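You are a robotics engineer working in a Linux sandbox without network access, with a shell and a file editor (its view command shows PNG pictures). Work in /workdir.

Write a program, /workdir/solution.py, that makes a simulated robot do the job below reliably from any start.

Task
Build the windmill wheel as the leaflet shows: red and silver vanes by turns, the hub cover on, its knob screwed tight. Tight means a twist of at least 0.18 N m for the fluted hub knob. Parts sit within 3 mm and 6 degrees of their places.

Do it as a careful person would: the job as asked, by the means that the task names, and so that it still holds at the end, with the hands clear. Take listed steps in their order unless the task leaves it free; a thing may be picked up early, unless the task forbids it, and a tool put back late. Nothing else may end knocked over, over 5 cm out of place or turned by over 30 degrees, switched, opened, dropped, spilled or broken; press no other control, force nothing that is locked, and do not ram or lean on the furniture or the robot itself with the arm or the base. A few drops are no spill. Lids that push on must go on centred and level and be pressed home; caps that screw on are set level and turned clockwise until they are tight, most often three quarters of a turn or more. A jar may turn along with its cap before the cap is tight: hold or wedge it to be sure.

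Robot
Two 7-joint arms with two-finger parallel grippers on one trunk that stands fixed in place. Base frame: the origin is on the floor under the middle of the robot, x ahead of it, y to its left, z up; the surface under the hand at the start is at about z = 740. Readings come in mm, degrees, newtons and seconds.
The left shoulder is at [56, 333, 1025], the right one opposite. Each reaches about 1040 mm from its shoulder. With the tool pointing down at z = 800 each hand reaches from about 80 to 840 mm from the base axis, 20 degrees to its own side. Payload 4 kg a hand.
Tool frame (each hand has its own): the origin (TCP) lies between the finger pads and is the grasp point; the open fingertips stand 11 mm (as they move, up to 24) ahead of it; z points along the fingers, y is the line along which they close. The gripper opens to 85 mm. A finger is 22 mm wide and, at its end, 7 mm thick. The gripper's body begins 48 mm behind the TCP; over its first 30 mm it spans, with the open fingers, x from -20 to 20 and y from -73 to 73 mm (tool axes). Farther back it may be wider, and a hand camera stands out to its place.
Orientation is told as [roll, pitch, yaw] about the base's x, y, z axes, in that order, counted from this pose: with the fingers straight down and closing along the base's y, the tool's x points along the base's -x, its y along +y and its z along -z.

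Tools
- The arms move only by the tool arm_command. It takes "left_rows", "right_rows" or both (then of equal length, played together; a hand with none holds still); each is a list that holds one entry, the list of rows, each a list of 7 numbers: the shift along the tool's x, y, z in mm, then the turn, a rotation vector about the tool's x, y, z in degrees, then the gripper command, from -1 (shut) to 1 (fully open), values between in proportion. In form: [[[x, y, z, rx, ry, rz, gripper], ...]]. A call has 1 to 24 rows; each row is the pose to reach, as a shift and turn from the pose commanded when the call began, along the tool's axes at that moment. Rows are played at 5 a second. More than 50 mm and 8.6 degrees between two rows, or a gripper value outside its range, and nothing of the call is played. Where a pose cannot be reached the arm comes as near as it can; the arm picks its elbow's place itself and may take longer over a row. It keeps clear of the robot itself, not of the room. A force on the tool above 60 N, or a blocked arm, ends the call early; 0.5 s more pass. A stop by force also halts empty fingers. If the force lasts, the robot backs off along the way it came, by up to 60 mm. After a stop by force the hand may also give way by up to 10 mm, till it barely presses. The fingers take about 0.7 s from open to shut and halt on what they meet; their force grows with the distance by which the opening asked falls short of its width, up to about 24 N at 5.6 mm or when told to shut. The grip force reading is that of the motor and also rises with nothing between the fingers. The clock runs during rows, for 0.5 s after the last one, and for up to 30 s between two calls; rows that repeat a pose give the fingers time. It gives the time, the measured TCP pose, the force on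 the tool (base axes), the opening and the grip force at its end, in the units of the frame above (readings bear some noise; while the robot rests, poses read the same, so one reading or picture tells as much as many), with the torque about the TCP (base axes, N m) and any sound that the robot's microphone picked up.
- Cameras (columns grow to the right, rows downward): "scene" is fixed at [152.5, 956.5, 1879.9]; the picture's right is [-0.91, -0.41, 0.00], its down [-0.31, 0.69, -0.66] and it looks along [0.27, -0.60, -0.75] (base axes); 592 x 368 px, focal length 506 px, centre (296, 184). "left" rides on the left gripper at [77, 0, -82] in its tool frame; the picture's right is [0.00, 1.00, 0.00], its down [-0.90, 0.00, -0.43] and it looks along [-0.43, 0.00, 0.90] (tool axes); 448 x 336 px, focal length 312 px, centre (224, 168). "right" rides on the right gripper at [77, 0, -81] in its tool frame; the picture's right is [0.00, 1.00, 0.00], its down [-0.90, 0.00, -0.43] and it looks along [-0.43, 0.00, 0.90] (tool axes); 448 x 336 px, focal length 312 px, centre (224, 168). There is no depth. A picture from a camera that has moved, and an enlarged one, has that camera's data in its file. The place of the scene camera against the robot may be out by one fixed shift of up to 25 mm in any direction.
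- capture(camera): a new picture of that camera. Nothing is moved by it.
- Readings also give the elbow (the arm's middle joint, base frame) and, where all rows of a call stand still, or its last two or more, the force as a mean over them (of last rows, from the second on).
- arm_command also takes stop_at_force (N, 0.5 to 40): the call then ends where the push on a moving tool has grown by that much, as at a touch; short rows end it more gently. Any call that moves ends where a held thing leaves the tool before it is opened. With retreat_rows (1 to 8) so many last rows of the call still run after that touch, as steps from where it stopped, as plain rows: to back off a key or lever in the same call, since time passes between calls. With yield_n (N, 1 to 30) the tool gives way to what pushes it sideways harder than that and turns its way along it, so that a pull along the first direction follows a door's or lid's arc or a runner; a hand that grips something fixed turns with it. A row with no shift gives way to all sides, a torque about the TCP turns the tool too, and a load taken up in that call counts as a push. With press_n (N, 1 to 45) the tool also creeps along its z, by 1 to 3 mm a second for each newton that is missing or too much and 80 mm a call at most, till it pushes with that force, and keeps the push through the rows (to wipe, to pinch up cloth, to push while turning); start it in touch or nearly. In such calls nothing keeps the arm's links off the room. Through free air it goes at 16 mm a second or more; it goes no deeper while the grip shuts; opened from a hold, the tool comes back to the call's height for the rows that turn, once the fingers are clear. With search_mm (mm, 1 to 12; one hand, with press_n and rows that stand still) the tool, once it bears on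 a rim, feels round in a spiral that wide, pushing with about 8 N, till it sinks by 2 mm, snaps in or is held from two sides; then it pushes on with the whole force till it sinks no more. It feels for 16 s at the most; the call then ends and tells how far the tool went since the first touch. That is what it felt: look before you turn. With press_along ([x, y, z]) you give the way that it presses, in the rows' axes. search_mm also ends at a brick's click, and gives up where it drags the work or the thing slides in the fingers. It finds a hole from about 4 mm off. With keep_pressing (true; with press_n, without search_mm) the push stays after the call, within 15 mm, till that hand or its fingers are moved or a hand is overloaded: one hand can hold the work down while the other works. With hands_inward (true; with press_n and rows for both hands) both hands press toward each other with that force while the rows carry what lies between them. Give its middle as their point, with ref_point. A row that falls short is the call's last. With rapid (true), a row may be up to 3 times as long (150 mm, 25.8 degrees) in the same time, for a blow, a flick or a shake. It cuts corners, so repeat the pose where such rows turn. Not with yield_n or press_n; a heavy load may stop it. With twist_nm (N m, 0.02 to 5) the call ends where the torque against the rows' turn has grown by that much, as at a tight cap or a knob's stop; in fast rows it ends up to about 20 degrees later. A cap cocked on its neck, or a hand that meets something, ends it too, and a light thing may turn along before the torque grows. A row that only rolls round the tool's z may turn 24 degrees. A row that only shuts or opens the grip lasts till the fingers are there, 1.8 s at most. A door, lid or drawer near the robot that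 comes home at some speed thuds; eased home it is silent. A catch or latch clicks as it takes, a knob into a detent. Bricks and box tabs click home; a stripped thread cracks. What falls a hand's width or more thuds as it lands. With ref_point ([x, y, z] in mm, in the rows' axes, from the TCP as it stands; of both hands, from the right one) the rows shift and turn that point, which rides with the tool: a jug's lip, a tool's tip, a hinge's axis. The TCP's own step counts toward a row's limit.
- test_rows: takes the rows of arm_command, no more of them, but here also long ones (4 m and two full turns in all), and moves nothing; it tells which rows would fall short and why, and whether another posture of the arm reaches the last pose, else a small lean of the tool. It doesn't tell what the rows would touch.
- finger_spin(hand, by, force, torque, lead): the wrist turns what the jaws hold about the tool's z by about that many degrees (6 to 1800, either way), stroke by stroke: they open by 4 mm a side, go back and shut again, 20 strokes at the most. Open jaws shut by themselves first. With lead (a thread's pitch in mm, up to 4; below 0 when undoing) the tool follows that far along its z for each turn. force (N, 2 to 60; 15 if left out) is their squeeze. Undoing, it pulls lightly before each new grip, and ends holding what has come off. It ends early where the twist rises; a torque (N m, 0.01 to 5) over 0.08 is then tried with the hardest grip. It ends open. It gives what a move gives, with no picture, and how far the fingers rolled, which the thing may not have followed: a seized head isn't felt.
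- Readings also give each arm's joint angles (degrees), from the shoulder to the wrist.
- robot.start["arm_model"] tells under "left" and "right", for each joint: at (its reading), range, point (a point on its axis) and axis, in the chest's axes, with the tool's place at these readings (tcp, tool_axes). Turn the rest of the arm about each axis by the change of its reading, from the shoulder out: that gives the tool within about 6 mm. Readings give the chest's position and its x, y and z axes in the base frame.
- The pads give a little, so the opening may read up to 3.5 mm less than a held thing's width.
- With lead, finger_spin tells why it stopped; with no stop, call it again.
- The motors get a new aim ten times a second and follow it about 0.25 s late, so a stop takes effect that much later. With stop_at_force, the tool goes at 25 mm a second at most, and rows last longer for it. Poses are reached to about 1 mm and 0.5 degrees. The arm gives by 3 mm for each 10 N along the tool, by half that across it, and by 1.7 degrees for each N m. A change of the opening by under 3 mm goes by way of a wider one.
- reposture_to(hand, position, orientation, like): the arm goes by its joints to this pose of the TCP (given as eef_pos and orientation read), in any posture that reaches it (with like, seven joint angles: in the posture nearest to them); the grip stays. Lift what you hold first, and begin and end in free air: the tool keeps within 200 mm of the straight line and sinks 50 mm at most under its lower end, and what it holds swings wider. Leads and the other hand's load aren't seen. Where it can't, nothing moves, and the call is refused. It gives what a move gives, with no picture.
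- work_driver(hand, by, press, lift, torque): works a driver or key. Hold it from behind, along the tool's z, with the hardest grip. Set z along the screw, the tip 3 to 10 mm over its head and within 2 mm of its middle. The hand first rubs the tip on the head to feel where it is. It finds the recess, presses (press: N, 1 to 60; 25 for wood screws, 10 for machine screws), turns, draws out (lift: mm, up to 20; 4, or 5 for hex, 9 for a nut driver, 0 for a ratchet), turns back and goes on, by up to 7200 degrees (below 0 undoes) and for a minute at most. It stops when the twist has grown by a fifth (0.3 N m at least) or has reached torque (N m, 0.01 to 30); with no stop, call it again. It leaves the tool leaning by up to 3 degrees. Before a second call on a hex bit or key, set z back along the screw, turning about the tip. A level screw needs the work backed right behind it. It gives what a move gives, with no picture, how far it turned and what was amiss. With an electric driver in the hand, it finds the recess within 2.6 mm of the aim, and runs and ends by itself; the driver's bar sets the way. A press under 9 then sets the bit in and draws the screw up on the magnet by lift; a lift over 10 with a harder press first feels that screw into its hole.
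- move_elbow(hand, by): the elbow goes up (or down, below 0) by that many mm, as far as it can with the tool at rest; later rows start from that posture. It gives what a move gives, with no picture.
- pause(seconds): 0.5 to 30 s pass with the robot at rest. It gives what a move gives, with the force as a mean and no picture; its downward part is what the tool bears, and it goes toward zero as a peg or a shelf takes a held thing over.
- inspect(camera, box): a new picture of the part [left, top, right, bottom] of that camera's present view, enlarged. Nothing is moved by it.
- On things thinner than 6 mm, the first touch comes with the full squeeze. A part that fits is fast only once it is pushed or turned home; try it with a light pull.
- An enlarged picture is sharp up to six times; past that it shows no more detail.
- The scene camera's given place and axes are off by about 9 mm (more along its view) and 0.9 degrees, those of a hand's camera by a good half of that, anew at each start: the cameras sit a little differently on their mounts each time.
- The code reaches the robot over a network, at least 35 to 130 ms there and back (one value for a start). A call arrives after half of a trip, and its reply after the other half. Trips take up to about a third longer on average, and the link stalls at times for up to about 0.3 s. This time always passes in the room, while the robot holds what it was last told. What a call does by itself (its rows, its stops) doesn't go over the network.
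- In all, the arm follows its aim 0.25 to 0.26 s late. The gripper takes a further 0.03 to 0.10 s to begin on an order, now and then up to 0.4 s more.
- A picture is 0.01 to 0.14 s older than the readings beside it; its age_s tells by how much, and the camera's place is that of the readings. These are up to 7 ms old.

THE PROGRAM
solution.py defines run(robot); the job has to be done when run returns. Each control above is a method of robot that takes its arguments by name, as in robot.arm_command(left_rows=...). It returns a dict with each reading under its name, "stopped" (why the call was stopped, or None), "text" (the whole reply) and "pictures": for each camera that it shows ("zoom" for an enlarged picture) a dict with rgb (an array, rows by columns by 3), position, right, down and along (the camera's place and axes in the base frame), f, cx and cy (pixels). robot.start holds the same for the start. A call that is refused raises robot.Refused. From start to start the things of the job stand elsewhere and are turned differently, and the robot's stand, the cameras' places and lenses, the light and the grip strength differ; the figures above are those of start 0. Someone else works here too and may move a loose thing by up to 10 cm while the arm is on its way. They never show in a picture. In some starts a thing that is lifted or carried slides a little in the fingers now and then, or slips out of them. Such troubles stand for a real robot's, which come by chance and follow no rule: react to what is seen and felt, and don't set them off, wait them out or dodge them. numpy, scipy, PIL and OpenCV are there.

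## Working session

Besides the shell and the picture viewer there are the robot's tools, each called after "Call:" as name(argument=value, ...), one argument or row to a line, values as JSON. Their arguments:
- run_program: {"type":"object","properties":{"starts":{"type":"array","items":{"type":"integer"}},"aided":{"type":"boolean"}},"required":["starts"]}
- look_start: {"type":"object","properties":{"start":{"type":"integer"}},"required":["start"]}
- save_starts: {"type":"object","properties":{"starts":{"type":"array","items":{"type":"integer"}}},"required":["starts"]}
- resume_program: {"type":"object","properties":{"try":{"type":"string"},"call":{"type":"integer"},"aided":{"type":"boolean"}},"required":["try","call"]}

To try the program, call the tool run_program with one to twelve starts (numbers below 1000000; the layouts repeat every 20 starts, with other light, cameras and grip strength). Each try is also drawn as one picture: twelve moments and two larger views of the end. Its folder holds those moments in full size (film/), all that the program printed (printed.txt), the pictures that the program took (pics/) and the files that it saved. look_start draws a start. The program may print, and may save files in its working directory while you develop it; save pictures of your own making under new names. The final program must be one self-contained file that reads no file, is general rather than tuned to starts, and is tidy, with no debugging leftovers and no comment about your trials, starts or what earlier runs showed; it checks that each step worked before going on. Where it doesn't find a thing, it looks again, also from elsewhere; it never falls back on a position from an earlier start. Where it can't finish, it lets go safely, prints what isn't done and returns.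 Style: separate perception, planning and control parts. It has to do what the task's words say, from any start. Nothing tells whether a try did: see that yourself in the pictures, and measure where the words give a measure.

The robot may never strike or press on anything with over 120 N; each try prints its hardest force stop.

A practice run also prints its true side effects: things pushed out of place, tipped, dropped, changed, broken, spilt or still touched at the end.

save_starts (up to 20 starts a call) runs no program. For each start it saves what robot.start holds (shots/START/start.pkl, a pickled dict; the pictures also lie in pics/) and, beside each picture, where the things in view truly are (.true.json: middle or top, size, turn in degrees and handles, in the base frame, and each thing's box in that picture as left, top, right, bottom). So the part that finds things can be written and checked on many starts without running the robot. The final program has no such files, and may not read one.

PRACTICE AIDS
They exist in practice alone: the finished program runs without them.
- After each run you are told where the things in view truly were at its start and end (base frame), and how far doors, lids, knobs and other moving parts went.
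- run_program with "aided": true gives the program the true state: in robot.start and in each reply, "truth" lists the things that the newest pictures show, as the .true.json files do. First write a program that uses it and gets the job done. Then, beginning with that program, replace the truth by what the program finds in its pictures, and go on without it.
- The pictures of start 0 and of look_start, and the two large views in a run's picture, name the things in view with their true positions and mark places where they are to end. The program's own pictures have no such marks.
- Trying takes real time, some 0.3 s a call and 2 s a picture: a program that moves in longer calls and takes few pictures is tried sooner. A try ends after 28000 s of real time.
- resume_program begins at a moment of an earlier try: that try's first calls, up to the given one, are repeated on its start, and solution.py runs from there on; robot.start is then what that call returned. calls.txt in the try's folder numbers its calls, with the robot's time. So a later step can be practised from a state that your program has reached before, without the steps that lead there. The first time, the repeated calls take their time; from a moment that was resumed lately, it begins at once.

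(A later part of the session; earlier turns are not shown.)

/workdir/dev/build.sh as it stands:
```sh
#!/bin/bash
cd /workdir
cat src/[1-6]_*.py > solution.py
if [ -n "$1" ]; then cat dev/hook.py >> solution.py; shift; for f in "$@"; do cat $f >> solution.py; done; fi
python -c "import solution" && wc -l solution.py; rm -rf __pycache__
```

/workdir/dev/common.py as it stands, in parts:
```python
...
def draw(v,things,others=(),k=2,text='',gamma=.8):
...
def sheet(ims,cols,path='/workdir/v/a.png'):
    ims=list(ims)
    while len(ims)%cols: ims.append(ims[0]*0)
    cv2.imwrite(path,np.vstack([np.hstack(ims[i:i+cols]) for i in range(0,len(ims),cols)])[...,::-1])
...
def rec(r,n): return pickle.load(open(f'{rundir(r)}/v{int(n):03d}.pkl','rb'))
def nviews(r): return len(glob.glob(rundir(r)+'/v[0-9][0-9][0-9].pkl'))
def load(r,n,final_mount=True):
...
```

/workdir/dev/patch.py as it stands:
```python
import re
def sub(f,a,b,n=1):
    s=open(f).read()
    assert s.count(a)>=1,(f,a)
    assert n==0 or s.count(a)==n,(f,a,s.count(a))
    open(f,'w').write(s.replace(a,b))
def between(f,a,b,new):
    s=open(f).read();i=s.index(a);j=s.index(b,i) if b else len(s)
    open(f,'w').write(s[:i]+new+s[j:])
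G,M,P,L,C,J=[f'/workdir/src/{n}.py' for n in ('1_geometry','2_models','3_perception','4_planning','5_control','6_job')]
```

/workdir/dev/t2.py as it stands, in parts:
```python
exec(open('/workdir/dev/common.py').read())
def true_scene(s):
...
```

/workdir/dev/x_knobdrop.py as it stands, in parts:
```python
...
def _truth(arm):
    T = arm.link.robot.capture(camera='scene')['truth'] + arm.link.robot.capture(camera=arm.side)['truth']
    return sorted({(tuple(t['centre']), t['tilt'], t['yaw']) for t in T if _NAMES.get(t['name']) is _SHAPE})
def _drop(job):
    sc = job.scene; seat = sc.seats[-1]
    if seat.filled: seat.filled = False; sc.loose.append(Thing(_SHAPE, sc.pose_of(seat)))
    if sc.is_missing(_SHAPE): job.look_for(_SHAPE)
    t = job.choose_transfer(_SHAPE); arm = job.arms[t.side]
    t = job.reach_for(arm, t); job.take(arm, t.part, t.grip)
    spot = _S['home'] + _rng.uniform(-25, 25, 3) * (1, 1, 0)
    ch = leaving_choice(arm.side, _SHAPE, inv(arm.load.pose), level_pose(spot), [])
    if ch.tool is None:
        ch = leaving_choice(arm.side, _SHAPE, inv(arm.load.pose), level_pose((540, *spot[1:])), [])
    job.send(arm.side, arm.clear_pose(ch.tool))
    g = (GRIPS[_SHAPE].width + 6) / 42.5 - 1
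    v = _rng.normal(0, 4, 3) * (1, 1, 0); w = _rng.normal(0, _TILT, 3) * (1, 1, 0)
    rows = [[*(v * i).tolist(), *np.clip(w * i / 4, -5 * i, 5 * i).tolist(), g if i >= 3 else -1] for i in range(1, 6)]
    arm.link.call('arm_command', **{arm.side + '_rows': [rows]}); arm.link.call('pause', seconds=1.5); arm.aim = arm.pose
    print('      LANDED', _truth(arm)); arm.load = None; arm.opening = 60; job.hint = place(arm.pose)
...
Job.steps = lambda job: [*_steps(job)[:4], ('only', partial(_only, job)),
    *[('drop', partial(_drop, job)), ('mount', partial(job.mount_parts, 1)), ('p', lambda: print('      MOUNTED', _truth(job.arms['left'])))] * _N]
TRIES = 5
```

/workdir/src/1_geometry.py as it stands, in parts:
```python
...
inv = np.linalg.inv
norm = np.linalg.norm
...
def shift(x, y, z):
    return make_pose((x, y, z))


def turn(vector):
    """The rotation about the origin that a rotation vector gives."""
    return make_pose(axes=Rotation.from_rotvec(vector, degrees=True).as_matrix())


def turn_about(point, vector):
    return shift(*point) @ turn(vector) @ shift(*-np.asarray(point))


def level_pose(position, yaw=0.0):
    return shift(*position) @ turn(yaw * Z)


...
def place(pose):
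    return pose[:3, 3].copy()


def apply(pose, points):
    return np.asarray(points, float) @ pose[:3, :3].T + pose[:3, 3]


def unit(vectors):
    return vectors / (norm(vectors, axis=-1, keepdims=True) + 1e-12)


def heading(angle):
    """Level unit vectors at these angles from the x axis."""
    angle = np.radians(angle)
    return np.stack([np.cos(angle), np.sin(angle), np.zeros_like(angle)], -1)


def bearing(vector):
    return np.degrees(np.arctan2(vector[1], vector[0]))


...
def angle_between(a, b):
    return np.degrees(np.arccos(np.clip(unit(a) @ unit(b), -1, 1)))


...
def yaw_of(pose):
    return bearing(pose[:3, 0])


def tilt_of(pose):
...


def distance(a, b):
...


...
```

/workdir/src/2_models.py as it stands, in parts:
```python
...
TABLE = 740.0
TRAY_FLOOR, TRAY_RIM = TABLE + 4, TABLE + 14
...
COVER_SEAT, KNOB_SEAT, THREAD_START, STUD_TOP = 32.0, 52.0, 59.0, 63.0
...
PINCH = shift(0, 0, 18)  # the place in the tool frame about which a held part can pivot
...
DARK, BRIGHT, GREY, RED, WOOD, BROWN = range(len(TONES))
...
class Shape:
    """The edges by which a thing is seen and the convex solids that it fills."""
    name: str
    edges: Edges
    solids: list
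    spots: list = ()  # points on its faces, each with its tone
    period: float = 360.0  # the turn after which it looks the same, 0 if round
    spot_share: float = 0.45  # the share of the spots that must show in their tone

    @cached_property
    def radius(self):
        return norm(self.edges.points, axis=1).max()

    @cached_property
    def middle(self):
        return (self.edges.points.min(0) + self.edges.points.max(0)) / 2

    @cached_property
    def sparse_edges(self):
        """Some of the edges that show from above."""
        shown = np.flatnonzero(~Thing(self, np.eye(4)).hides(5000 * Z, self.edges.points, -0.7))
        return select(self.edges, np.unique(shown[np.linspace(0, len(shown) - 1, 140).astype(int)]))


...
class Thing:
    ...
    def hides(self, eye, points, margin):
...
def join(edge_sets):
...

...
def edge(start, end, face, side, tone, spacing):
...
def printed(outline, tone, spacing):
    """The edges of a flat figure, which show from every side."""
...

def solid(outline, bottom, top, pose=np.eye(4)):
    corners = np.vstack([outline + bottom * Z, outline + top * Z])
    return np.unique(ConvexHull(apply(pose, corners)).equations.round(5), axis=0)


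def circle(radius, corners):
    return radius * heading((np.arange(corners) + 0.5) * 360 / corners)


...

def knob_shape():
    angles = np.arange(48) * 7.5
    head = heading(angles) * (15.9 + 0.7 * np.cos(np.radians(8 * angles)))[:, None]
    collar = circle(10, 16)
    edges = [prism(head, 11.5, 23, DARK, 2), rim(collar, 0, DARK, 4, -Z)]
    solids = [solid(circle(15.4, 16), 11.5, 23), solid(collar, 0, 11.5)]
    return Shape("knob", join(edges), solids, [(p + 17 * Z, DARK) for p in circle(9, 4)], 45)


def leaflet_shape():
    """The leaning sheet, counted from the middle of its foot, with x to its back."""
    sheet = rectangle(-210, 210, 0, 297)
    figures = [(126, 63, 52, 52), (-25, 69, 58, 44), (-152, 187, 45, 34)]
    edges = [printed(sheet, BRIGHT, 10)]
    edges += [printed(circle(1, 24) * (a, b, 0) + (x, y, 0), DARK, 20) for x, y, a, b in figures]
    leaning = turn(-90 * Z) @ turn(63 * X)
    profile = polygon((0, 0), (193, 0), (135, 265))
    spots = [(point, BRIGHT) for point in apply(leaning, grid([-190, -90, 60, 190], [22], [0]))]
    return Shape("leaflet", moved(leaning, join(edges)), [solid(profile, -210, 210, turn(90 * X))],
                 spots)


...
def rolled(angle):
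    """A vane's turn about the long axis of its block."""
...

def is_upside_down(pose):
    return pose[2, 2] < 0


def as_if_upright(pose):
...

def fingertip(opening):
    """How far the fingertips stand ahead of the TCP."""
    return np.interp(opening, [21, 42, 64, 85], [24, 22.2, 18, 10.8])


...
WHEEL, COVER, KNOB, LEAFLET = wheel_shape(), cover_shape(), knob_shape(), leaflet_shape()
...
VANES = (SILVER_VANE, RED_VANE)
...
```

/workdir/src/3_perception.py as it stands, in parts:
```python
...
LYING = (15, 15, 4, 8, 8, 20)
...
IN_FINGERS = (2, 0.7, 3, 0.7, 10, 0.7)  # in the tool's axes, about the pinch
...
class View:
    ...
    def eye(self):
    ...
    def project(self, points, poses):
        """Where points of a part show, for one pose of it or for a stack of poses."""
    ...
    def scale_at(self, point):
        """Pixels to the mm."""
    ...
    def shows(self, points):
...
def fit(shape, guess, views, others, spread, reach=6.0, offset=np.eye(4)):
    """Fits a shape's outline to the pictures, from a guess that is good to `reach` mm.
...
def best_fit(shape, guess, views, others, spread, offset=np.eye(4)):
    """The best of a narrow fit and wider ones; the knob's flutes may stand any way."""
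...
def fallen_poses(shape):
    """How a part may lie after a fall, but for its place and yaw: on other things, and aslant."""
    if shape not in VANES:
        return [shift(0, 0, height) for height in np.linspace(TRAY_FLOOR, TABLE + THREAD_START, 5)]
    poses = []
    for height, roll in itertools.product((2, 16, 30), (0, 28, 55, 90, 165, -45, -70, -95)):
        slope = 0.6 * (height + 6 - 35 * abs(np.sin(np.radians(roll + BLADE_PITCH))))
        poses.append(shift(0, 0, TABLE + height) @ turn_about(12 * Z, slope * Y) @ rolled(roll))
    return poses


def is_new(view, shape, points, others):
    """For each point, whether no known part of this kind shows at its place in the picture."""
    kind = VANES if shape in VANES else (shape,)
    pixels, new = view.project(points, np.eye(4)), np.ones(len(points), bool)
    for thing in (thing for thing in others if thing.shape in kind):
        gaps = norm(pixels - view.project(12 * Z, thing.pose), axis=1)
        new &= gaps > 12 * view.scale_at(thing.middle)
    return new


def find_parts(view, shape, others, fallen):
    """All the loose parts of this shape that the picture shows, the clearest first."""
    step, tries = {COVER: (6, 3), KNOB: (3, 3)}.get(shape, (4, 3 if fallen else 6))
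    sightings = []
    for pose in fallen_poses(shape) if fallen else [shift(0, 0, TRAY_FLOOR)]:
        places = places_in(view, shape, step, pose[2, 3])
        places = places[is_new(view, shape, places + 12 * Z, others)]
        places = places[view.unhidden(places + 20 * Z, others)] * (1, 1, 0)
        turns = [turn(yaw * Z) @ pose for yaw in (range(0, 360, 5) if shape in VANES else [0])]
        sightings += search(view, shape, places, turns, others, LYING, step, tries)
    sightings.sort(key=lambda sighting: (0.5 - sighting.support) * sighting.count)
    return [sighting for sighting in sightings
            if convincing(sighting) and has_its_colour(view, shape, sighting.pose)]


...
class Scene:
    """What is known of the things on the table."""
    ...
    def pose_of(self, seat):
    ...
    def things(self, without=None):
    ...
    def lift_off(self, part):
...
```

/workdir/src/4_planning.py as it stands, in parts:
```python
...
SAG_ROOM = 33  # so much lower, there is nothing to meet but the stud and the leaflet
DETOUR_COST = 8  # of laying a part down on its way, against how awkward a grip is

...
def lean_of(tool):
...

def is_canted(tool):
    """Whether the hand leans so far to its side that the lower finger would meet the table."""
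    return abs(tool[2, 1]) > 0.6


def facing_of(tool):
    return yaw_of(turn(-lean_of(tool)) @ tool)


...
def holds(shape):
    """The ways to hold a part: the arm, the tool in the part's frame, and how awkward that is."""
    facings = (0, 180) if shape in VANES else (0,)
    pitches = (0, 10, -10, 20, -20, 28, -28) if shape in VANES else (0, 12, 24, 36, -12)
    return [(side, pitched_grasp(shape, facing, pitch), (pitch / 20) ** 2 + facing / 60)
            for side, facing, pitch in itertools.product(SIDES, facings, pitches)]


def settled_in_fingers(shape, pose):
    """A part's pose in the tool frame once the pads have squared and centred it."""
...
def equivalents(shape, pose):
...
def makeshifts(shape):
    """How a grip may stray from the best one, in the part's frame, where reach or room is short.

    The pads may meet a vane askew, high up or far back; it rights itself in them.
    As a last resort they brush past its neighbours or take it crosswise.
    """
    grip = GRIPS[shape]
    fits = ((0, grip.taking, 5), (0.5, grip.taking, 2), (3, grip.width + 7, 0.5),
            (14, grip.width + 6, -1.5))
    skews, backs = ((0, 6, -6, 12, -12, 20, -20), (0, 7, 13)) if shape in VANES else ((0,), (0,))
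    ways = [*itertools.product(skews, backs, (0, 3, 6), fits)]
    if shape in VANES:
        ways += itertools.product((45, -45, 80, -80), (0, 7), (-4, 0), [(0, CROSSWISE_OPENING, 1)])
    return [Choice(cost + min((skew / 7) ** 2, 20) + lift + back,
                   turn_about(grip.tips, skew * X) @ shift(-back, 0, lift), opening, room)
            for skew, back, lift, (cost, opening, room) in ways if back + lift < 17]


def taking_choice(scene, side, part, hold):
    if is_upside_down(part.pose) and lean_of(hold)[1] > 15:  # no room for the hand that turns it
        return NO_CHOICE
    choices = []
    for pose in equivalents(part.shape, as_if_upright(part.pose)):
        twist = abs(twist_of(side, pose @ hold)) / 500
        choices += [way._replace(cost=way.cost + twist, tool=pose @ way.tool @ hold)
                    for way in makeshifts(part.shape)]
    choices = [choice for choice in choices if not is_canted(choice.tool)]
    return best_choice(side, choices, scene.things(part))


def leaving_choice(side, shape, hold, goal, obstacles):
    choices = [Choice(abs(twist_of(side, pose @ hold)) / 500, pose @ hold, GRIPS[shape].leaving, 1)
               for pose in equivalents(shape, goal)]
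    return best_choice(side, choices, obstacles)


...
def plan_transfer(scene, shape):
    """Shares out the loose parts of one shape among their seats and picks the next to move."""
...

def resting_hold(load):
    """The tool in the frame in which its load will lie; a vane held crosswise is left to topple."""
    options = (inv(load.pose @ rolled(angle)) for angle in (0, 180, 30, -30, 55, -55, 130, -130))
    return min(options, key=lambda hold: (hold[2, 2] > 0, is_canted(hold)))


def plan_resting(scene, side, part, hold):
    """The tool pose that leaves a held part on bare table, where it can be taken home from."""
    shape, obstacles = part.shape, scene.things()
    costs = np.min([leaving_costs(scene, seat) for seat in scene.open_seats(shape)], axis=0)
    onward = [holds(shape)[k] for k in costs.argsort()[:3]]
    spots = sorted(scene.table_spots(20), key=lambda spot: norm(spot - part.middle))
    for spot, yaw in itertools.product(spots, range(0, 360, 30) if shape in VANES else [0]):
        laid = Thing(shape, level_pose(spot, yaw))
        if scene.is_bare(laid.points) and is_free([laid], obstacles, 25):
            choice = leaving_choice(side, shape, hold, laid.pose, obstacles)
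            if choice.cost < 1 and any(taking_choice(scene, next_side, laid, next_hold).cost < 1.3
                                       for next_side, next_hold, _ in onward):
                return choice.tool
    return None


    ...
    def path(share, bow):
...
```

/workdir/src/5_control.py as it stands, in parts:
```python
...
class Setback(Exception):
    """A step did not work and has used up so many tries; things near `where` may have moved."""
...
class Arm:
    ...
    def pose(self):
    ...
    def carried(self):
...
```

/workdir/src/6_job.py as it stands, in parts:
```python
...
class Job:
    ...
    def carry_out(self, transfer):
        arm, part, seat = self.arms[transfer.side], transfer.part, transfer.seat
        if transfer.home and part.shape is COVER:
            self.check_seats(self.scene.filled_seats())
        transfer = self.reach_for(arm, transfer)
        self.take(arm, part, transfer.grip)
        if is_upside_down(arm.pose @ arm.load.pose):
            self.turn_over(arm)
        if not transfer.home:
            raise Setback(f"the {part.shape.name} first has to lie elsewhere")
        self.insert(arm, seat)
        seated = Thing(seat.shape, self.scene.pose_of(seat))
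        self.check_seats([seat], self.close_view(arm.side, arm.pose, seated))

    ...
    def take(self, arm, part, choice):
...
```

```bash
cd /workdir && dev/build.sh; cat > dev/kd.sh <<'E'
#!/bin/bash
for d in /workdir/runs/$1*; do echo == $(basename $d); grep -E "LANDED|MOUNTED|Setback|Traceback|Error" $d/printed.txt | sed -E 's/ +/ /g; s/\.0//g; s/Setback: //' | cut -c1-${2:-70} | uniq -c | sed -E 's/^ +1 //; s/^ +//' | head -${3:-40}; done
E
chmod +x dev/kd.sh; dev/kd.sh 031; grep -h "FIT track_part\|SEEN.*knob" runs/031_start44/printed.txt | tail -5 | cut -c1-130;  grep -h "view .*reach_for" runs/031_start4[45]/printed.txt | cut -c1-22 | tr '\n' ' '
```

```text
2004 solution.py
== 031_start44
LANDED [((700, 290, 760), 90, -33)]
3 the knob does not lie where it was seen before
the grip on the knob is 24 mm wide
the knob does not lie where it was seen before
== 031_start45
LANDED [((696, 252, 759), 90, 159)]
5 a knob is not to be found
== 031_start46
LANDED [((549, 204, 752), 0, 90)]
MOUNTED [((603, 9, 811), 0, 92)]
the knob is caught on something
Traceback (most recent call last):
ValueError: expected a matrix (2-D array), got a 1 array
== 031_start47
the knob does not lie where it was seen before
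LANDED [((817, 384, 752), 0, 90)]
MOUNTED [((588, 35, 811), 0, 56)]
the knob is caught on something
Traceback (most recent call last):
ValueError: expected a matrix (2-D array), got a 1 array
      SEEN 0.74/55 knob [702.6 289.1 739.9] yaw -10.6 tilt 10.7 ERR [ 0.9  0.5 -8.3] dyaw 22.4 true tilt 90
      FIT track_part 0.54/52 knob [704.2 286.6 742. ] yaw -12.9 tilt 17.3 ERR [ 0.8 -2.5 -6.5] dyaw 20.1 true tilt 90
      FIT track_part 0.45/53 knob [704.1 283.2 746.8] yaw -10.4 tilt 19.3 ERR [ 0.8 -4.6 -1.9] dyaw -22.4 true tilt 90
      SEEN 0.69/48 knob [700.3 279.8 747.6] yaw 11.5 tilt 0.4 ERR [ 0.3 -4.2 -0.4] dyaw -17.5 true tilt 94
      FIT track_part 0.47/48 knob [705.7 277.7 753.4] yaw 14.7 tilt 1.9 ERR [ 6.  -6.6  5.4] dyaw -14.3 true tilt 94
[32] view 13 left view [34] view 14 left reac [62] view 23 left view [64] view 24 left reac [85] view 33 left view [87] view 34 left reac [109] view 43 left vie [111] view 44 left rea [132] view 53 left vie [134] view 54 left rea [144] view 56 left vie [32] view 13 left view [34] view 14 left reac 
```

```bash
cd /workdir && cat > /tmp/ks.py <<'E'
exec(open('/workdir/dev/common.py').read())
ims=[]
for r,n in [('31.44',22),('31.44',23),('31.44',24),('31.44',15),('31.44',16),('31.44',56),('31.45',15),('31.45',16)]:
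    v,sc=load(r,n);t=[t for t in v.truth if 'knob' in t['name']][0]
    u=v.project(np.array([t['centre']],float),np.eye(4))[0];h=int(30*v.scale_at(np.array(t['centre'])))
    im=cv2.getRectSubPix(v.rgb,(2*h,2*h),tuple(u.tolist()));im=cv2.resize(im,(220,220),interpolation=cv2.INTER_CUBIC);im=(255*(im/255)**.7).astype('u1')
    cv2.putText(im,f'{r}:{n}',(3,12),0,.45,(255,255,0));ims.append(im)
print(t);sheet(ims,4)
E
python /tmp/ks.py
```

```text
{'name': 'fluted hub knob', 'centre': [696.0, 252.0, 759.0], 'size': [32.0, 32.0, 24.0], 'yaw': 159.0, 'tilt': 90, 'foot_top_z': [740.0, 779.0]}
```

View /workdir/v/a.png

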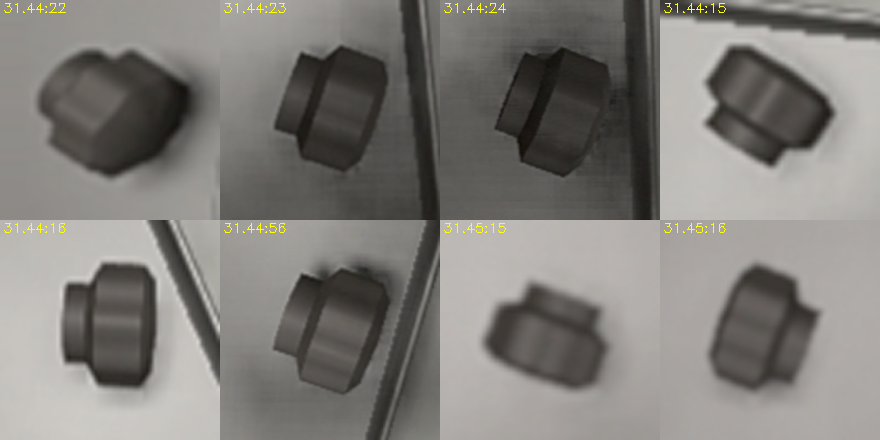

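```bash
cd /workdir && cat > dev/t_knob.py <<'E'
exec(open('/workdir/dev/common.py').read())
from multiprocessing import Pool
def job(r):
    out=[]
    for n in range(nviews(r)):
        d=rec(r,n);w=d['where']
        if not d['truth'] or not (w.startswith('reach_for') or 'look_at_load' in w or 'survey' in w): continue
        T=[t for t in d['truth'] if 'knob' in t['name']]
        if not T or (T[0]['tilt']>30): continue
        c=np.array(T[0]['centre'])
        if 'survey' not in w and norm(place(d['tool'])-c)>75: continue
        v,sc=load(r,n)
        if 'survey' in w:
            if not v.shows(c+circle(18,8)).all(): continue
            f=find_parts(v,KNOB,[sc.wheel],False);kind='survey'
            if not f: print('missed',r,n);continue
            s=f[0]
        elif v.load:
            if v.load.shape is not KNOB: continue
            s=best_fit(KNOB,d['tool']@PINCH,[v],[],IN_FINGERS,inv(PINCH)@v.load.pose);kind='load'
        else:
            p=min(sc.loose,key=lambda p:distance(p.pose,d['tool']))
            if p.shape is not KNOB: continue
            s=best_fit(KNOB,p.pose,[load(r,n-1)[0],v],sc.things(p),LYING);kind='lying'
        e=apply(s.pose,(0,0,12))-c
        out.append((kind,s.support,s.count,norm(e[:2]),e[2],abs(tilt_of(s.pose)-T[0]['tilt'])))
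    return out
rs=[f"{int(os.path.basename(p)[:3])}.{p.split('start')[1]}" for p in sorted(glob.glob('/workdir/runs/0[123]*')) if int(os.path.basename(p)[:3]) in (16,19,22,23,28,31)]
with Pool(3) as P_: R=sum(P_.map(job,rs),[])
for kind in('survey','lying','load'):
    a=np.array([x[1:] for x in R if x[0]==kind])
    print(kind,len(a),'sup',np.percentile(a[:,0],[0,10,50]),'n',a[:,1].min(),'xy',np.percentile(a[:,2],[50,90,100]),'z',np.percentile(a[:,3],[0,50,100]),'tilt',np.percentile(a[:,4],[50,90,100]))
E
python dev/t_knob.py; python - <<'E'
exec(open('/workdir/dev/patch.py').read())
between(M,'def solid(outline','def circle(','''def hull_edges(corners, tone, spacing):
    """The edges of the convex body that these corners span."""
    hull = ConvexHull(corners)
    facets, normals = hull.simplices, hull.equations[:, :3]
    pairs = [[a, b] for a, around in enumerate(hull.neighbors) for b in around
             if a < b and angle_between(normals[a], normals[b]) > 1]
    return join(edge(*corners[np.intersect1d(*facets[pair])], *normals[pair], tone, spacing)
                for pair in pairs)


def hull_solid(corners):
    return np.unique(ConvexHull(corners).equations.round(5), axis=0)


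def solid(outline, bottom, top, pose=np.eye(4)):
    return hull_solid(apply(pose, np.vstack([outline + bottom * Z, outline + top * Z])))


''')
between(M,'def knob_shape','def leaflet_shape','''def knob_shape():
    """The knob, with one of its eight ribs on the x axis."""
    profile = ((13, 7.2), (16.6, 10.5), (16.6, 21.5), (12.5, 24))
    head = np.vstack([radius * heading(np.arange(0, 360, 45)) + z * Z for radius, z in profile])
    collar = np.vstack([circle(10.6, 16) + z * Z for z in (0, 7.2)])
    edges = join(hull_edges(corners, DARK, 2) for corners in (head, collar))
    spots = [(point + 17 * Z, DARK) for point in circle(9, 4)]
    return Shape("knob", edges, [hull_solid(head), hull_solid(collar)], spots, 45, tops=(Z, X))


''')
sub(M,'''in their tone

''','''in their tone
    tops: tuple = (Z,)  # the sides that may face up

''')
sub(M,'''        shown = np.flatnonzero(~Thing(self, np.eye(4)).hides(5000 * Z, self.edges.points, -0.7))
''','''        thing = Thing(self, np.eye(4))
        hidden = [thing.hides(5000 * top, thing.points, -0.7) for top in self.tops]
        shown = np.flatnonzero(~np.all(hidden, axis=0))
''')
E
python dev/t_knob.py
```

```text
missed 19.20 11
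survey 55 sup [0.69 0.77 0.92] n 48.0 xy [1.89 2.97 4.16] z [-5.31 -0.46  3.09] tilt [4.87 8.1  9.11]
lying 33 sup [0.57 0.66 0.86] n 48.0 xy [1.23 1.71 2.17] z [-3.17 -1.21 -0.54] tilt [0.87 1.92 2.78]
load 5 sup [0.74 0.75 0.77] n 36.0 xy [0.9  1.15 1.27] z [-1.56 -1.03 -0.61] tilt [0.83 1.22 1.38]
missed 19.20 10
survey 55 sup [0.7  0.78 0.94] n 48.0 xy [2.11 3.51 4.51] z [-5.66  1.2   5.72] tilt [2.43 4.14 9.85]
lying 33 sup [0.51 0.59 0.77] n 60.0 xy [1.12 1.69 1.99] z [-0.46  0.83  1.71] tilt [1.93 3.98 5.46]
load 5 sup [0.7  0.71 0.75] n 36.0 xy [1.2  1.53 1.59] z [0.67 1.74 1.95] tilt [0.6 2.2 2.5]
```

```bash
cd /workdir && cat > dev/knobopt.py <<'E'
exec(open('/workdir/dev/common.py').read())
from multiprocessing import Pool
def mk(p):
    r0,z0,r1,z1,r2,z2,r3,z3,rc,zc=p
    head=np.vstack([r*heading(np.arange(0,360,45))+z*Z for r,z in ((r0,z0),(r1,z1),(r2,z2),(r3,z3))])
    collar=np.vstack([circle(rc,16)+z*Z for z in (zc,z0)])
    return Shape('knob',join(hull_edges(c,DARK,2) for c in (head,collar)),[hull_solid(head),hull_solid(collar)],KNOB.spots,45)
def side_guess(v,t):
    c=np.array(t['centre']);best=None
    for yaw in range(0,360,20):
        s=fit(KNOB,level_pose(c,yaw)@turn(-90*Y)@turn(22.5*Z)@shift(0,0,-12),[v],[],LYING,5)
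        if best is None or s.support>best.support: best=s
    return best.pose
S=[]
for r,n in [('31.44',23),('31.44',24),('31.44',16),('31.44',56),('31.44',33),('31.44',44),('31.45',16)]:
    v,sc=load(r,n);t=[t for t in v.truth if 'knob' in t['name']][0];S.append(([v],side_guess(v,t)))
for p in sorted(glob.glob('/workdir/runs/030*'))+sorted(glob.glob('/workdir/runs/027*'))[:4]:
    r=f"{int(os.path.basename(p)[:3])}.{p.split('start')[1]}"
    for n in range(48,nviews(r)):
        d=rec(r,n)
        if d['where'].startswith('reach_for') and len(d['loose'])==1: S.append(([load(r,n-1)[0],load(r,n)[0]],level_pose(place(d['loose'][0][1]),yaw_of(d['loose'][0][1]))));break
def score(p):
    k=mk(p);return np.array([fit(k,g,vs,[],LYING if i<7 else (15,15,4,.3,.3,20),2).support for i,(vs,g) in enumerate(S)])
p=np.array([13,7.2,16.6,10.5,16.6,21.5,12.5,24,10.6,0]);step=np.array([1,.8,.3,.8,.3,.8,1,.5,.4,.5]);b=score(p);print(b)
with Pool(4) as P_:
  for it in range(3):
    for i in range(10):
        c=[p+w*step[i]*np.eye(10)[i] for w in (1,-1,2,-2)];ss=P_.map(score,c);j=np.argmax([s.mean() for s in ss])
        if ss[j].mean()>b.mean(): p,b=c[j],ss[j]
    print(p,b.mean());step*=.6
print(b)
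k=mk(p);ims=[]
for vs,g in S[:2]+S[7:11]:
    s=fit(k,g,vs,[],LYING,2);v=vs[-1];im=draw(v,[s],k=3);u=(v.project(12*Z,s.pose)+.5)*3;ims.append(cv2.getRectSubPix(im,(270,270),tuple(u.tolist())))
sheet(ims,3)
E
time python dev/knobopt.py
```

```text
[0.74 0.56 0.83 0.65 0.72 0.65 0.69 0.67 0.83 0.87 0.88 0.9  0.75 0.74 0.85 0.76 0.81 0.67 0.77 0.65 0.91]
[15.   7.2 16.9  9.7 16.6 21.5 10.5 23.5 11.   0. ] 0.8055894479844458
[15.    7.2  16.9   9.22 16.78 21.5  10.5  23.5  11.    0.  ] 0.8116628797647627
[15.    7.2  16.9   9.22 16.67 21.5  10.5  23.5  11.    0.  ] 0.8128246858031554
[0.8  0.61 0.87 0.73 0.79 0.75 0.81 0.71 0.87 0.89 0.9  0.89 0.85 0.75 0.88 0.88 0.88 0.76 0.86 0.66 0.93]Traceback (most recent call last):
  File "/workdir/dev/knobopt.py", line 34, in <module>
    s=fit(k,g,vs,[],LYING,2);v=vs[-1];im=draw(v,[s],k=3);u=(v.project(12*Z,s.pose)+.5)*3;ims.append(cv2.getRectSubPix(im,(270,270),tuple(u.tolist())))
                                                                                                    ~~~~~~~~~~~~~~~~~^^^^^^^^^^^^^^^^^^^^^^^^^^^^^^^^
cv2.error: OpenCV(4.12.0) :-1: error: (-5:Bad argument) in function 'getRectSubPix'
> Overload resolution failed:
>  - Can't parse 'center'. Expected sequence length 2, got 1
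>  - Can't parse 'center'. Expected sequence length 2, got 1


real	0m30.506s
user	0m55.182s
sys	0m0.373s
```

View /workdir/v/a.png

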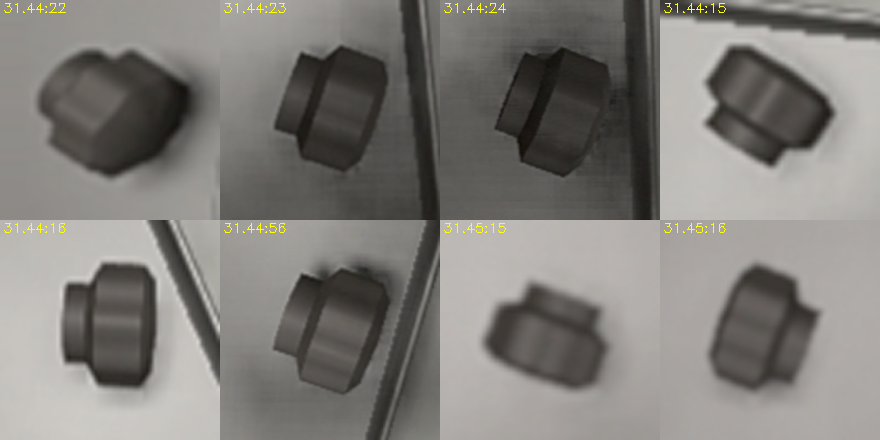

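```bash
cd /workdir && python - <<'E'
exec(open('/workdir/dev/patch.py').read())
sub(M,'((13, 7.2), (16.6, 10.5), (16.6, 21.5), (12.5, 24))','((14.5, 7.2), (16.7, 9.5), (16.6, 21.5), (11, 23.7))')
sub(M,'circle(10.6, 16)','circle(11, 16)')
between(M,'def is_upside_down','def fingertip','''def is_upside_down(part):
    return part.shape in VANES and tilt_of(part.pose) > 90


def is_toppled(part):
    return part.shape is KNOB and tilt_of(part.pose) > 45


def gripping_frame(part):
    """A part's pose as far as it matters to the fingers."""
    if is_toppled(part):
        return part.pose @ turn(bearing(part.pose[2]) * Z)
    return part.pose @ rolled(180) if is_upside_down(part) else part.pose


''')
sub(P,'''    if shape not in VANES:
        return [shift(0, 0, height) for height in np.linspace(TRAY_FLOOR, TABLE + THREAD_START, 5)]
''','''    if shape not in VANES:
        level = [shift(0, 0, height) for height in np.linspace(TRAY_FLOOR, TABLE + THREAD_START, 5)]
        toppled = [shift(0, 0, TABLE + height) @ turn_about(15.5 * Z, -90 * Y) @ turn(22.5 * Z)
                   for height in (3, 28) if shape is KNOB]
        return level + toppled
''')
sub(P,'''        turns = [turn(yaw * Z) @ pose for yaw in (range(0, 360, 5) if shape in VANES else [0])]
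''','''        yaw_step = 5 if shape in VANES else 15 if is_toppled(Thing(shape, pose)) else 360
        turns = [turn(yaw * Z) @ pose for yaw in range(0, 360, yaw_step)]
''')
between(L,'def is_canted','def facing_of','''def is_canted(tool):
    """Whether the hand leans so far that a finger, its camera or its body would meet the table."""
    pitch, roll = np.degrees(np.arcsin(np.clip(tool[2, :2], -1, 1)))
    return abs(roll) > 37 or not -42 < pitch < MOST_PITCH + 5


''')
sub(L,'''DETOUR_COST = 8''','''MOST_PITCH = 55  # of a hand that sets something on the table
DETOUR_COST = 8''')
sub(L,'''    pitches = (0, 10, -10, 20, -20, 28, -28) if shape in VANES else (0, 12, 24, 36, -12)
''','''    pitches = (0, 10, -10, 20, -20, 28, -28) if shape in VANES else (0, 12, 24, 36, -12)
    if shape is KNOB:
        pitches += (MOST_PITCH + 10, MOST_PITCH + 20)  # for when it lies on its side
''')
sub(L,'''    if is_upside_down(part.pose) and lean_of(hold)[1] > 15:  # no room for the hand that turns it
''','''    if is_upside_down(part) and lean_of(hold)[1] > 15:  # no room for the hand that turns it
''')
sub(L,'as_if_upright(part.pose)','gripping_frame(part)')
sub(L,'''               for pose in equivalents(shape, goal)]
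    return best_choice''','''               for pose in equivalents(shape, goal) if not is_canted(hold)]
    return best_choice''')
between(L,'def resting_hold','def plan_resting','''def resting_hold(load):
    """The tool in the frame in which its load will lie.

    A vane held crosswise is left to fall flat, a knob taken on its side to rock upright.
    """
    if load.shape not in VANES:
        lean = lean_of(inv(load.pose))
        return turn(unit(lean) * min(MOST_PITCH - norm(lean), 0)) @ inv(load.pose)
    options = (inv(load.pose @ rolled(angle)) for angle in (0, 180, 30, -30, 55, -55, 130, -130))
    return min(options, key=lambda hold: (hold[2, 2] > 0, is_canted(hold)))


''')
sub(J,'is_upside_down(arm.pose @ arm.load.pose)','is_upside_down(*arm.carried())')
E
python dev/t_knob.py; cat > /tmp/kt.py <<'E'
exec(open('/workdir/dev/common.py').read())
from multiprocessing import Pool
def job(a):
    r,n=a;v,sc=load(r,n);T=[t for t in v.truth if 'knob' in t['name']]
    if not T: return ''
    t=T[0];c=np.array(t['centre'])
    if not v.shows(c+circle(18,8)).all(): return ''
    sc.loose=[p for p in sc.loose if p.shape is not KNOB]
    if r.startswith('31'): sc.seats=Scene().seats[-1:]
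    t0=time.time();f=find_parts(v,KNOB,sc.things(),True);t0=time.time()-t0
    o=f"{r}:{n} true {t['tilt']} {t0:.0f}s "+' | '.join(f'{s.support:.2f}/{s.count} t{tilt_of(s.pose):.0f} b{bearing(s.pose[:3,2]):.0f} {(apply(s.pose,12*Z)-c).round()}' for s in f[:2])
    if f:
        p=Thing(KNOB,f[0].pose);sc.loose.append(p);tr=plan_transfer(sc,KNOB)
        if tr:
            ld=Thing(KNOB,settled_in_fingers(KNOB,inv(tr.grip.tool)@p.pose));sc.lift_off(p);t0=time.time();tl=plan_resting(sc,tr.side,p,resting_hold(ld))
            o+=f' -> {tr.side} {tr.home} l{norm(lean_of(tr.grip.tool)):.0f} '+('NOREST' if tl is None else f'{place(tl).round()} f{facing_of(tl):.0f} l{norm(lean_of(tl)):.0f}')
        else: o+=' NOGRIP'
    return o+'\n'
A=[('31.44',n) for n in (15,16,22,23)]+[('31.45',n) for n in (15,16)]+[('31.46',15),('31.47',17)]
for r in('28.52','28.35','28.69','23.46','22.33'): A+=[(r,n) for n in range(nviews(r)) if 'look_for' in rec(r,n)['where'] and rec(r,n)['filled'][8]][:2]
with Pool(4) as P_: print(*P_.map(job,A),sep='')
E
python /tmp/kt.py
```

```text
survey 56 sup [0.7  0.79 0.94] n 60.0 xy [1.5  2.89 3.92] z [-4.9   0.2   2.83] tilt [3.11 6.06 9.58]
lying 33 sup [0.53 0.6  0.85] n 60.0 xy [1.27 1.58 2.17] z [-1.06  0.65  1.61] tilt [1.25 2.58 4.56]
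load 5 sup [0.7  0.72 0.76] n 36.0 xy [0.95 1.12 1.22] z [-0.13  0.71  1.  ] tilt [1.03 2.02 2.64]
31.44:15 true 90 12s 0.83/86 t87 b-123 [ 2. -1. -8.] | 0.83/86 t87 b-123 [ 2. -1. -6.] -> left False l22 [699. 295. 771.] f78 l55
31.44:16 true 90 8s 0.85/86 t87 b-123 [ 1. -1. -3.] | 0.85/86 t87 b-123 [ 2. -1. -4.] -> left False l22 [679. 315. 771.] f78 l55
31.44:22 true 90 9s 0.75/71 t66 b-114 [ 1.  5. -7.] | 0.72/74 t11 b134 [ 0.  2. -9.] -> left True l54 [662. 299. 775.] f-14 l12
31.44:23 true 90 8s 0.81/86 t82 b-121 [ 1. -1. -0.] | 0.78/86 t82 b-120 [ 1. -1. -0.] -> left False l17 [659. 294. 771.] f81 l55
31.45:15 true 90 10s 0.78/91 t95 b69 [  1.   2. -19.] NOGRIP
31.45:16 true 90 5s 0.78/93 t96 b69 [  0.   2. -11.] | 0.78/93 t96 b69 [  0.   2. -11.] NOGRIP
31.46:15 true 0 15s 0.87/60 t3 b104 [-1.  2. 10.] | 0.94/48 t1 b-28 [-2.  2.  1.] -> left True l3 [540. 200. 773.] f-0 l0
31.47:17 true 0 4s 0.93/60 t0 b88 [1. 1. 1.] | 0.92/60 t3 b1 [1. 1. 2.] -> left True l12 [797. 340. 775.] f0 l12
28.52:69 true 83 9s 0.76/88 t78 b-70 [ 1.  1. -7.] | 0.75/88 t79 b-70 [ 1.  0. -6.] NOGRIP
28.52:71 true 83 10s 0.71/87 t81 b-69 [ 1. -1. -6.] NOGRIP
28.35:72 true 0 12s 0.98/60 t0 b12 [ 0. -0. -2.] | 0.90/72 t51 b-139 [2. 1. 1.] -> left True l0 [720. 300. 773.] f-0 l0
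28.35:75 true 0 8s 0.89/72 t51 b-57 [-1.  1.  2.] | 0.89/72 t51 b-57 [-1.  1.  3.] -> left True l37 [678. 376. 776.] f65 l24
28.69:79 true 0 12s 0.92/60 t2 b91 [ 1.  0. -5.] | 0.91/60 t2 b-133 [ 1. -0.  1.] -> right True l10 [618. 158. 775.] f45 l12
23.46:92 true 0 11s 
23.46:93 true 0 7s 
22.33:91 true 0 8s 0.89/72 t50 b-139 [2. 2. 2.] | 0.89/72 t51 b-140 [2. 2. 4.] -> left True l33 [757.  46. 775.] f-63 l36
```

```bash
cd /workdir && python - <<'E'
exec(open('/workdir/dev/patch.py').read())
sub(L,'''    skews, backs = ((0, 6, -6, 12, -12, 20, -20), (0, 7, 13)) if shape in VANES else ((0,), (0,))
    ways = [*itertools.product(skews, backs, (0, 3, 6), fits)]
    if shape in VANES:
        ways += itertools''','''    axis, ways = Z, itertools.product((0, 14, -14), (0,), (0, 3, 6), fits)
    if shape in VANES:
        skews = (0, 6, -6, 12, -12, 20, -20)
        axis, ways = X, [*itertools.product(skews, (0, 7, 13), (0, 3, 6), fits)]
        ways += itertools''')
sub(L,'skew * X) @ shift','skew * axis) @ shift')
sub(P,'''def is_new(view''','''def can_rest(sighting):
    """A knob either stands or lies on its side."""
    return sighting.shape is not KNOB or not 30 < tilt_of(sighting.pose) < 70


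def is_new(view''')
sub(P,'''    return [sighting for sighting in sightings
''','''    return [sighting for sighting in filter(can_rest, sightings)
''')
s=open('dev/x_knobdrop.py').read()
s=s.replace("    if seat.filled: seat.filled = False; sc.loose.append(Thing(_SHAPE, sc.pose_of(seat)))\n","")
s=s.replace("job.take(arm, t.part, t.grip)\n","print('      MOUNTED taking', _truth(arm), t.home); job.take(arm, t.part, t.grip)\n    if not t.home: raise Setback('relay')\n")
s=s.replace("""*[('drop', partial(_drop, job)), ('mount', partial(job.mount_parts, 1)), ('p', lambda: print('      MOUNTED', _truth(job.arms['left'])))] * _N]""","""*[('drop', partial(_drop, job))] * _N, ('mount', partial(job.mount_parts, 1)), ('p', lambda: print('      MOUNTED', _truth(job.arms['left'])))]""")
open('dev/x_knobdrop.py','w').write(s)
E
python /tmp/kt.py | cut -c1-150; awk 'length > 100' src/*.py; dev/build.sh dev dev/x_knobdrop.py
```

```text
31.44:15 true 90 12s 0.83/86 t87 b-123 [ 2. -1. -8.] | 0.83/86 t87 b-123 [ 2. -1. -6.] -> left False l22 [699. 295. 771.] f78 l55
31.44:16 true 90 8s 0.85/86 t87 b-123 [ 1. -1. -3.] | 0.85/86 t87 b-123 [ 2. -1. -4.] -> left False l22 [679. 315. 771.] f78 l55
31.44:22 true 90 9s 0.72/74 t11 b134 [ 0.  2. -9.] | 0.68/76 t74 b-117 [ 1. -3.  6.] -> left True l11 [660. 300. 773.] f0 l0
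31.44:23 true 90 7s 0.81/86 t82 b-121 [ 1. -1. -0.] | 0.78/86 t82 b-120 [ 1. -1. -0.] -> left False l17 [659. 294. 771.] f81 l55
31.45:15 true 90 9s 0.78/91 t95 b69 [  1.   2. -19.] NOGRIP
31.45:16 true 90 5s 0.78/93 t96 b69 [  0.   2. -11.] | 0.78/93 t96 b69 [  0.   2. -11.] NOGRIP
31.46:15 true 0 15s 0.87/60 t3 b104 [-1.  2. 10.] | 0.94/48 t1 b-28 [-2.  2.  1.] -> left True l3 [540. 200. 773.] f-0 l0
31.47:17 true 0 3s 0.93/60 t0 b88 [1. 1. 1.] | 0.92/60 t3 b1 [1. 1. 2.] -> left True l12 [797. 340. 775.] f0 l12
28.52:69 true 83 9s 0.76/88 t78 b-70 [ 1.  1. -7.] | 0.75/88 t79 b-70 [ 1.  0. -6.] -> left False l14 [739.  99. 769.] f45 l55
28.52:71 true 83 9s 0.71/87 t81 b-69 [ 1. -1. -6.] -> left False l15 [779. 119. 769.] f42 l55
28.35:72 true 0 12s 0.98/60 t0 b12 [ 0. -0. -2.] | 0.96/60 t6 b-120 [-0. -1.  5.] -> left True l0 [720. 300. 773.] f-0 l0
28.35:75 true 0 9s 0.96/60 t1 b-123 [ 0. -1.  0.] | 0.95/60 t5 b-64 [ 1. -2.  5.] -> left True l1 [680. 380. 773.] f0 l0
28.69:79 true 0 11s 0.92/60 t2 b91 [ 1.  0. -5.] | 0.91/60 t2 b-133 [ 1. -0.  1.] -> right True l10 [618. 158. 775.] f45 l12
23.46:92 true 0 11s 
23.46:93 true 0 6s 
22.33:91 true 0 6s 0.95/60 t1 b-74 [1. 0. 0.] | 0.92/60 t7 b-140 [-0. -1.  9.] -> left True l11 [758.  42. 775.] f-45 l12

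2144 solution.py
```

Call:
run_program(
  starts=[44,46,57],
  aided=true,
)

```text
start 44: the program ran to its end; ended at 666 s after 328 calls; force stops 0; side effects: none; picture: runs/032_start44/film.png
truly, at the start (base frame, mm): windmill wheel frame middle [579.0, 61.0, 771.0], turned -16.0 degrees; silver windmill vane middle [529.0, 535.0, 756.0], turned 92.0 degrees; red windmill vane middle [526.0, 332.0, 756.0], turned -6.0 degrees; silver windmill vane middle [535.0, 415.0, 756.0], turned -6.0 degrees; red windmill vane middle [585.0, -157.0, 756.0], turned 3.0 degrees; silver windmill vane middle [691.0, 482.0, 756.0], turned -6.0 degrees; red windmill vane middle [682.0, 399.0, 756.0], turned -6.0 degrees; silver windmill vane middle [536.0, -363.0, 756.0], turned 8.0 degrees; red windmill vane middle [524.0, -280.0, 756.0], turned 8.0 degrees; windmill hub cover middle [687.0, -280.0, 754.0], turned 132.0 degrees; fluted hub knob middle [644.0, 311.0, 756.0], turned -117.0 degrees; windmill vane tray middle [613.0, 407.0, 747.0], turned -96.0 degrees; windmill parts tray middle [602.0, -269.0, 747.0], turned -82.0 degrees
truly, at the end (base frame, mm): windmill wheel frame middle [579.0, 61.0, 771.0], turned -16.0 degrees; silver windmill vane middle [529.0, 535.0, 756.0], turned 92.0 degrees; red windmill vane middle [526.0, 332.0, 756.0], turned -6.0 degrees; silver windmill vane middle [535.0, 415.0, 756.0], turned -6.0 degrees; red windmill vane middle [585.0, -157.0, 756.0], turned 3.0 degrees; silver windmill vane middle [691.0, 482.0, 756.0], turned -6.0 degrees; red windmill vane middle [682.0, 399.0, 756.0], turned -6.0 degrees; silver windmill vane middle [536.0, -363.0, 756.0], turned 8.0 degrees; red windmill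 vane middle [524.0, -280.0, 756.0], turned 8.0 degrees; windmill hub cover middle [687.0, -280.0, 754.0], turned 132.0 degrees; fluted hub knob middle [555.0, 145.0, 756.0], turned -64.0 degrees; windmill vane tray middle [613.0, 406.0, 747.0], turned -96.0 degrees; windmill parts tray middle [602.0, -269.0, 747.0], turned -82.0 degrees
                                                                                                                                                                                                                                                                                                                                                                                                                                                                                                                                                                                                                                                                                                                                                                                                                                                                                                                                                                                                                                                                                                                                                                                                                                                                                                                                                                                                                                                                                                                                                                                                                                                                                                                                                                                                                                                                                                                                                                                                                                                                                                                                            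                                                                                                                                                                                                                                                                                                                                                                                                                                      
cpu 209 views 91

start 46: the program ran to its end; ended at 363 s after 210 calls; force stops 0; side effects: none; picture: runs/032_start46/film.png
truly, at the start (base frame, mm): windmill wheel frame middle [603.0, 10.0, 771.0], turned -88.0 degrees; silver windmill vane middle [552.0, 464.0, 756.0], turned 2.0 degrees; red windmill vane middle [557.0, 297.0, 756.0], turned 2.0 degrees; silver windmill vane middle [554.0, 381.0, 756.0], turned 2.0 degrees; red windmill vane middle [459.0, -208.0, 756.0], turned 171.0 degrees; silver windmill vane middle [698.0, 469.0, 756.0], turned 2.0 degrees; red windmill vane middle [708.0, 352.0, 756.0], turned -58.0 degrees; silver windmill vane middle [502.0, -413.0, 756.0], turned -4.0 degrees; red windmill vane middle [509.0, -329.0, 756.0], turned -4.0 degrees; windmill hub cover middle [668.0, -297.0, 754.0], turned -156.0 degrees; fluted hub knob middle [566.0, 190.0, 752.0], turned 75.0 degrees; windmill vane tray middle [632.0, 383.0, 747.0], turned -88.0 degrees; windmill parts tray middle [587.0, -335.0, 747.0], turned -94.0 degrees
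truly, at the end (base frame, mm): windmill wheel frame middle [603.0, 10.0, 771.0], turned -88.0 degrees; silver windmill vane middle [552.0, 465.0, 756.0], turned 2.0 degrees; red windmill vane middle [557.0, 297.0, 756.0], turned 2.0 degrees; silver windmill vane middle [554.0, 381.0, 756.0], turned 2.0 degrees; red windmill vane middle [459.0, -208.0, 756.0], turned 171.0 degrees; silver windmill vane middle [698.0, 469.0, 756.0], turned 2.0 degrees; red windmill vane middle [708.0, 352.0, 756.0], turned -58.0 degrees; silver windmill vane middle [502.0, -413.0, 756.0], turned -4.0 degrees; red windmill vane middle [509.0, -329.0, 756.0], turned -4.0 degrees; windmill hub cover middle [668.0, -297.0, 754.0], turned -156.0 degrees; fluted hub knob middle [716.0, 174.0, 755.0], turned 126.0 degrees; windmill parts tray middle [587.0, -335.0, 747.0], turned -94.0 degrees; windmill vane tray middle [633.0, 384.0, 747.0], turned -88.0 degrees
                                                                                                                                                                                                                                                                                                                                                                                                                                                                                                                                                                                                                                                                                                                                                                                                                                                                                                                                                                                                                                                                                                                                                                                                                                                                                                                                                                                                                                                                                                   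                                                                                                                                                                                                                                                                                                                                                                                                                                                                                                                                                                                                                                                                                                                                                                                                                                                                                                                                                                                                                                                                                
cpu 79 views 47

start 57: the program ran to its end; ended at 147 s after 77 calls; force stops 0; side effects: none; picture: runs/032_start57/film.png
truly, at the start (base frame, mm): windmill wheel frame middle [620.0, -22.0, 771.0], turned -91.0 degrees; silver windmill vane middle [517.0, 419.0, 756.0], turned 0.0 degrees; red windmill vane middle [608.0, 183.0, 754.0], turned -179.0 degrees; silver windmill vane middle [517.0, 335.0, 756.0], turned 0.0 degrees; red windmill vane middle [563.0, -239.0, 756.0], turned -18.0 degrees; silver windmill vane middle [664.0, 419.0, 756.0], turned 0.0 degrees; red windmill vane middle [664.0, 335.0, 756.0], turned 0.0 degrees; silver windmill vane middle [512.0, -398.0, 756.0], turned -18.0 degrees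; red windmill vane middle [537.0, -318.0, 756.0], turned -18.0 degrees; windmill hub cover middle [700.0, -309.0, 754.0], turned 177.0 degrees; fluted hub knob middle [708.0, 151.0, 752.0], turned 32.0 degrees; windmill vane tray middle [595.0, 335.0, 747.0], turned -90.0 degrees; windmill parts tray middle [612.0, -342.0, 747.0], turned -108.0 degrees
truly, at the end (base frame, mm): windmill wheel frame middle [620.0, -22.0, 771.0], turned -91.0 degrees; silver windmill vane middle [517.0, 419.0, 756.0], turned 0.0 degrees; red windmill vane middle [605.0, 184.0, 754.0], turned -178.0 degrees; silver windmill vane middle [517.0, 335.0, 756.0], turned 0.0 degrees; red windmill vane middle [563.0, -239.0, 756.0], turned -18.0 degrees; silver windmill vane middle [664.0, 419.0, 756.0], turned 0.0 degrees; red windmill vane middle [664.0, 335.0, 756.0], turned 0.0 degrees; silver windmill vane middle [512.0, -398.0, 756.0], turned -18.0 degrees; red windmill vane middle [537.0, -318.0, 756.0], turned -18.0 degrees; fluted hub knob middle [721.0, 80.0, 755.0], turned -88.0 degrees; windmill vane tray middle [595.0, 335.0, 747.0], turned -90.0 degrees; windmill parts tray middle [612.0, -342.0, 747.0], turned -108.0 degrees
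                                                                                                                                                                                                                                                                                                                                                                                                                                                                                                                                                                                                                                                                                                                                                                                                                                                                                                                                                                                                                                                                                                                                                                                                                                                                                                                                                                                                                                                                                                                                                                                                                                                                                                                                                                                                                                                                                                                                                                                                                                                                                                                                                                                                                                                                                                                                                                                                                                                                                                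                                                                                   
cpu 36 views 30
```

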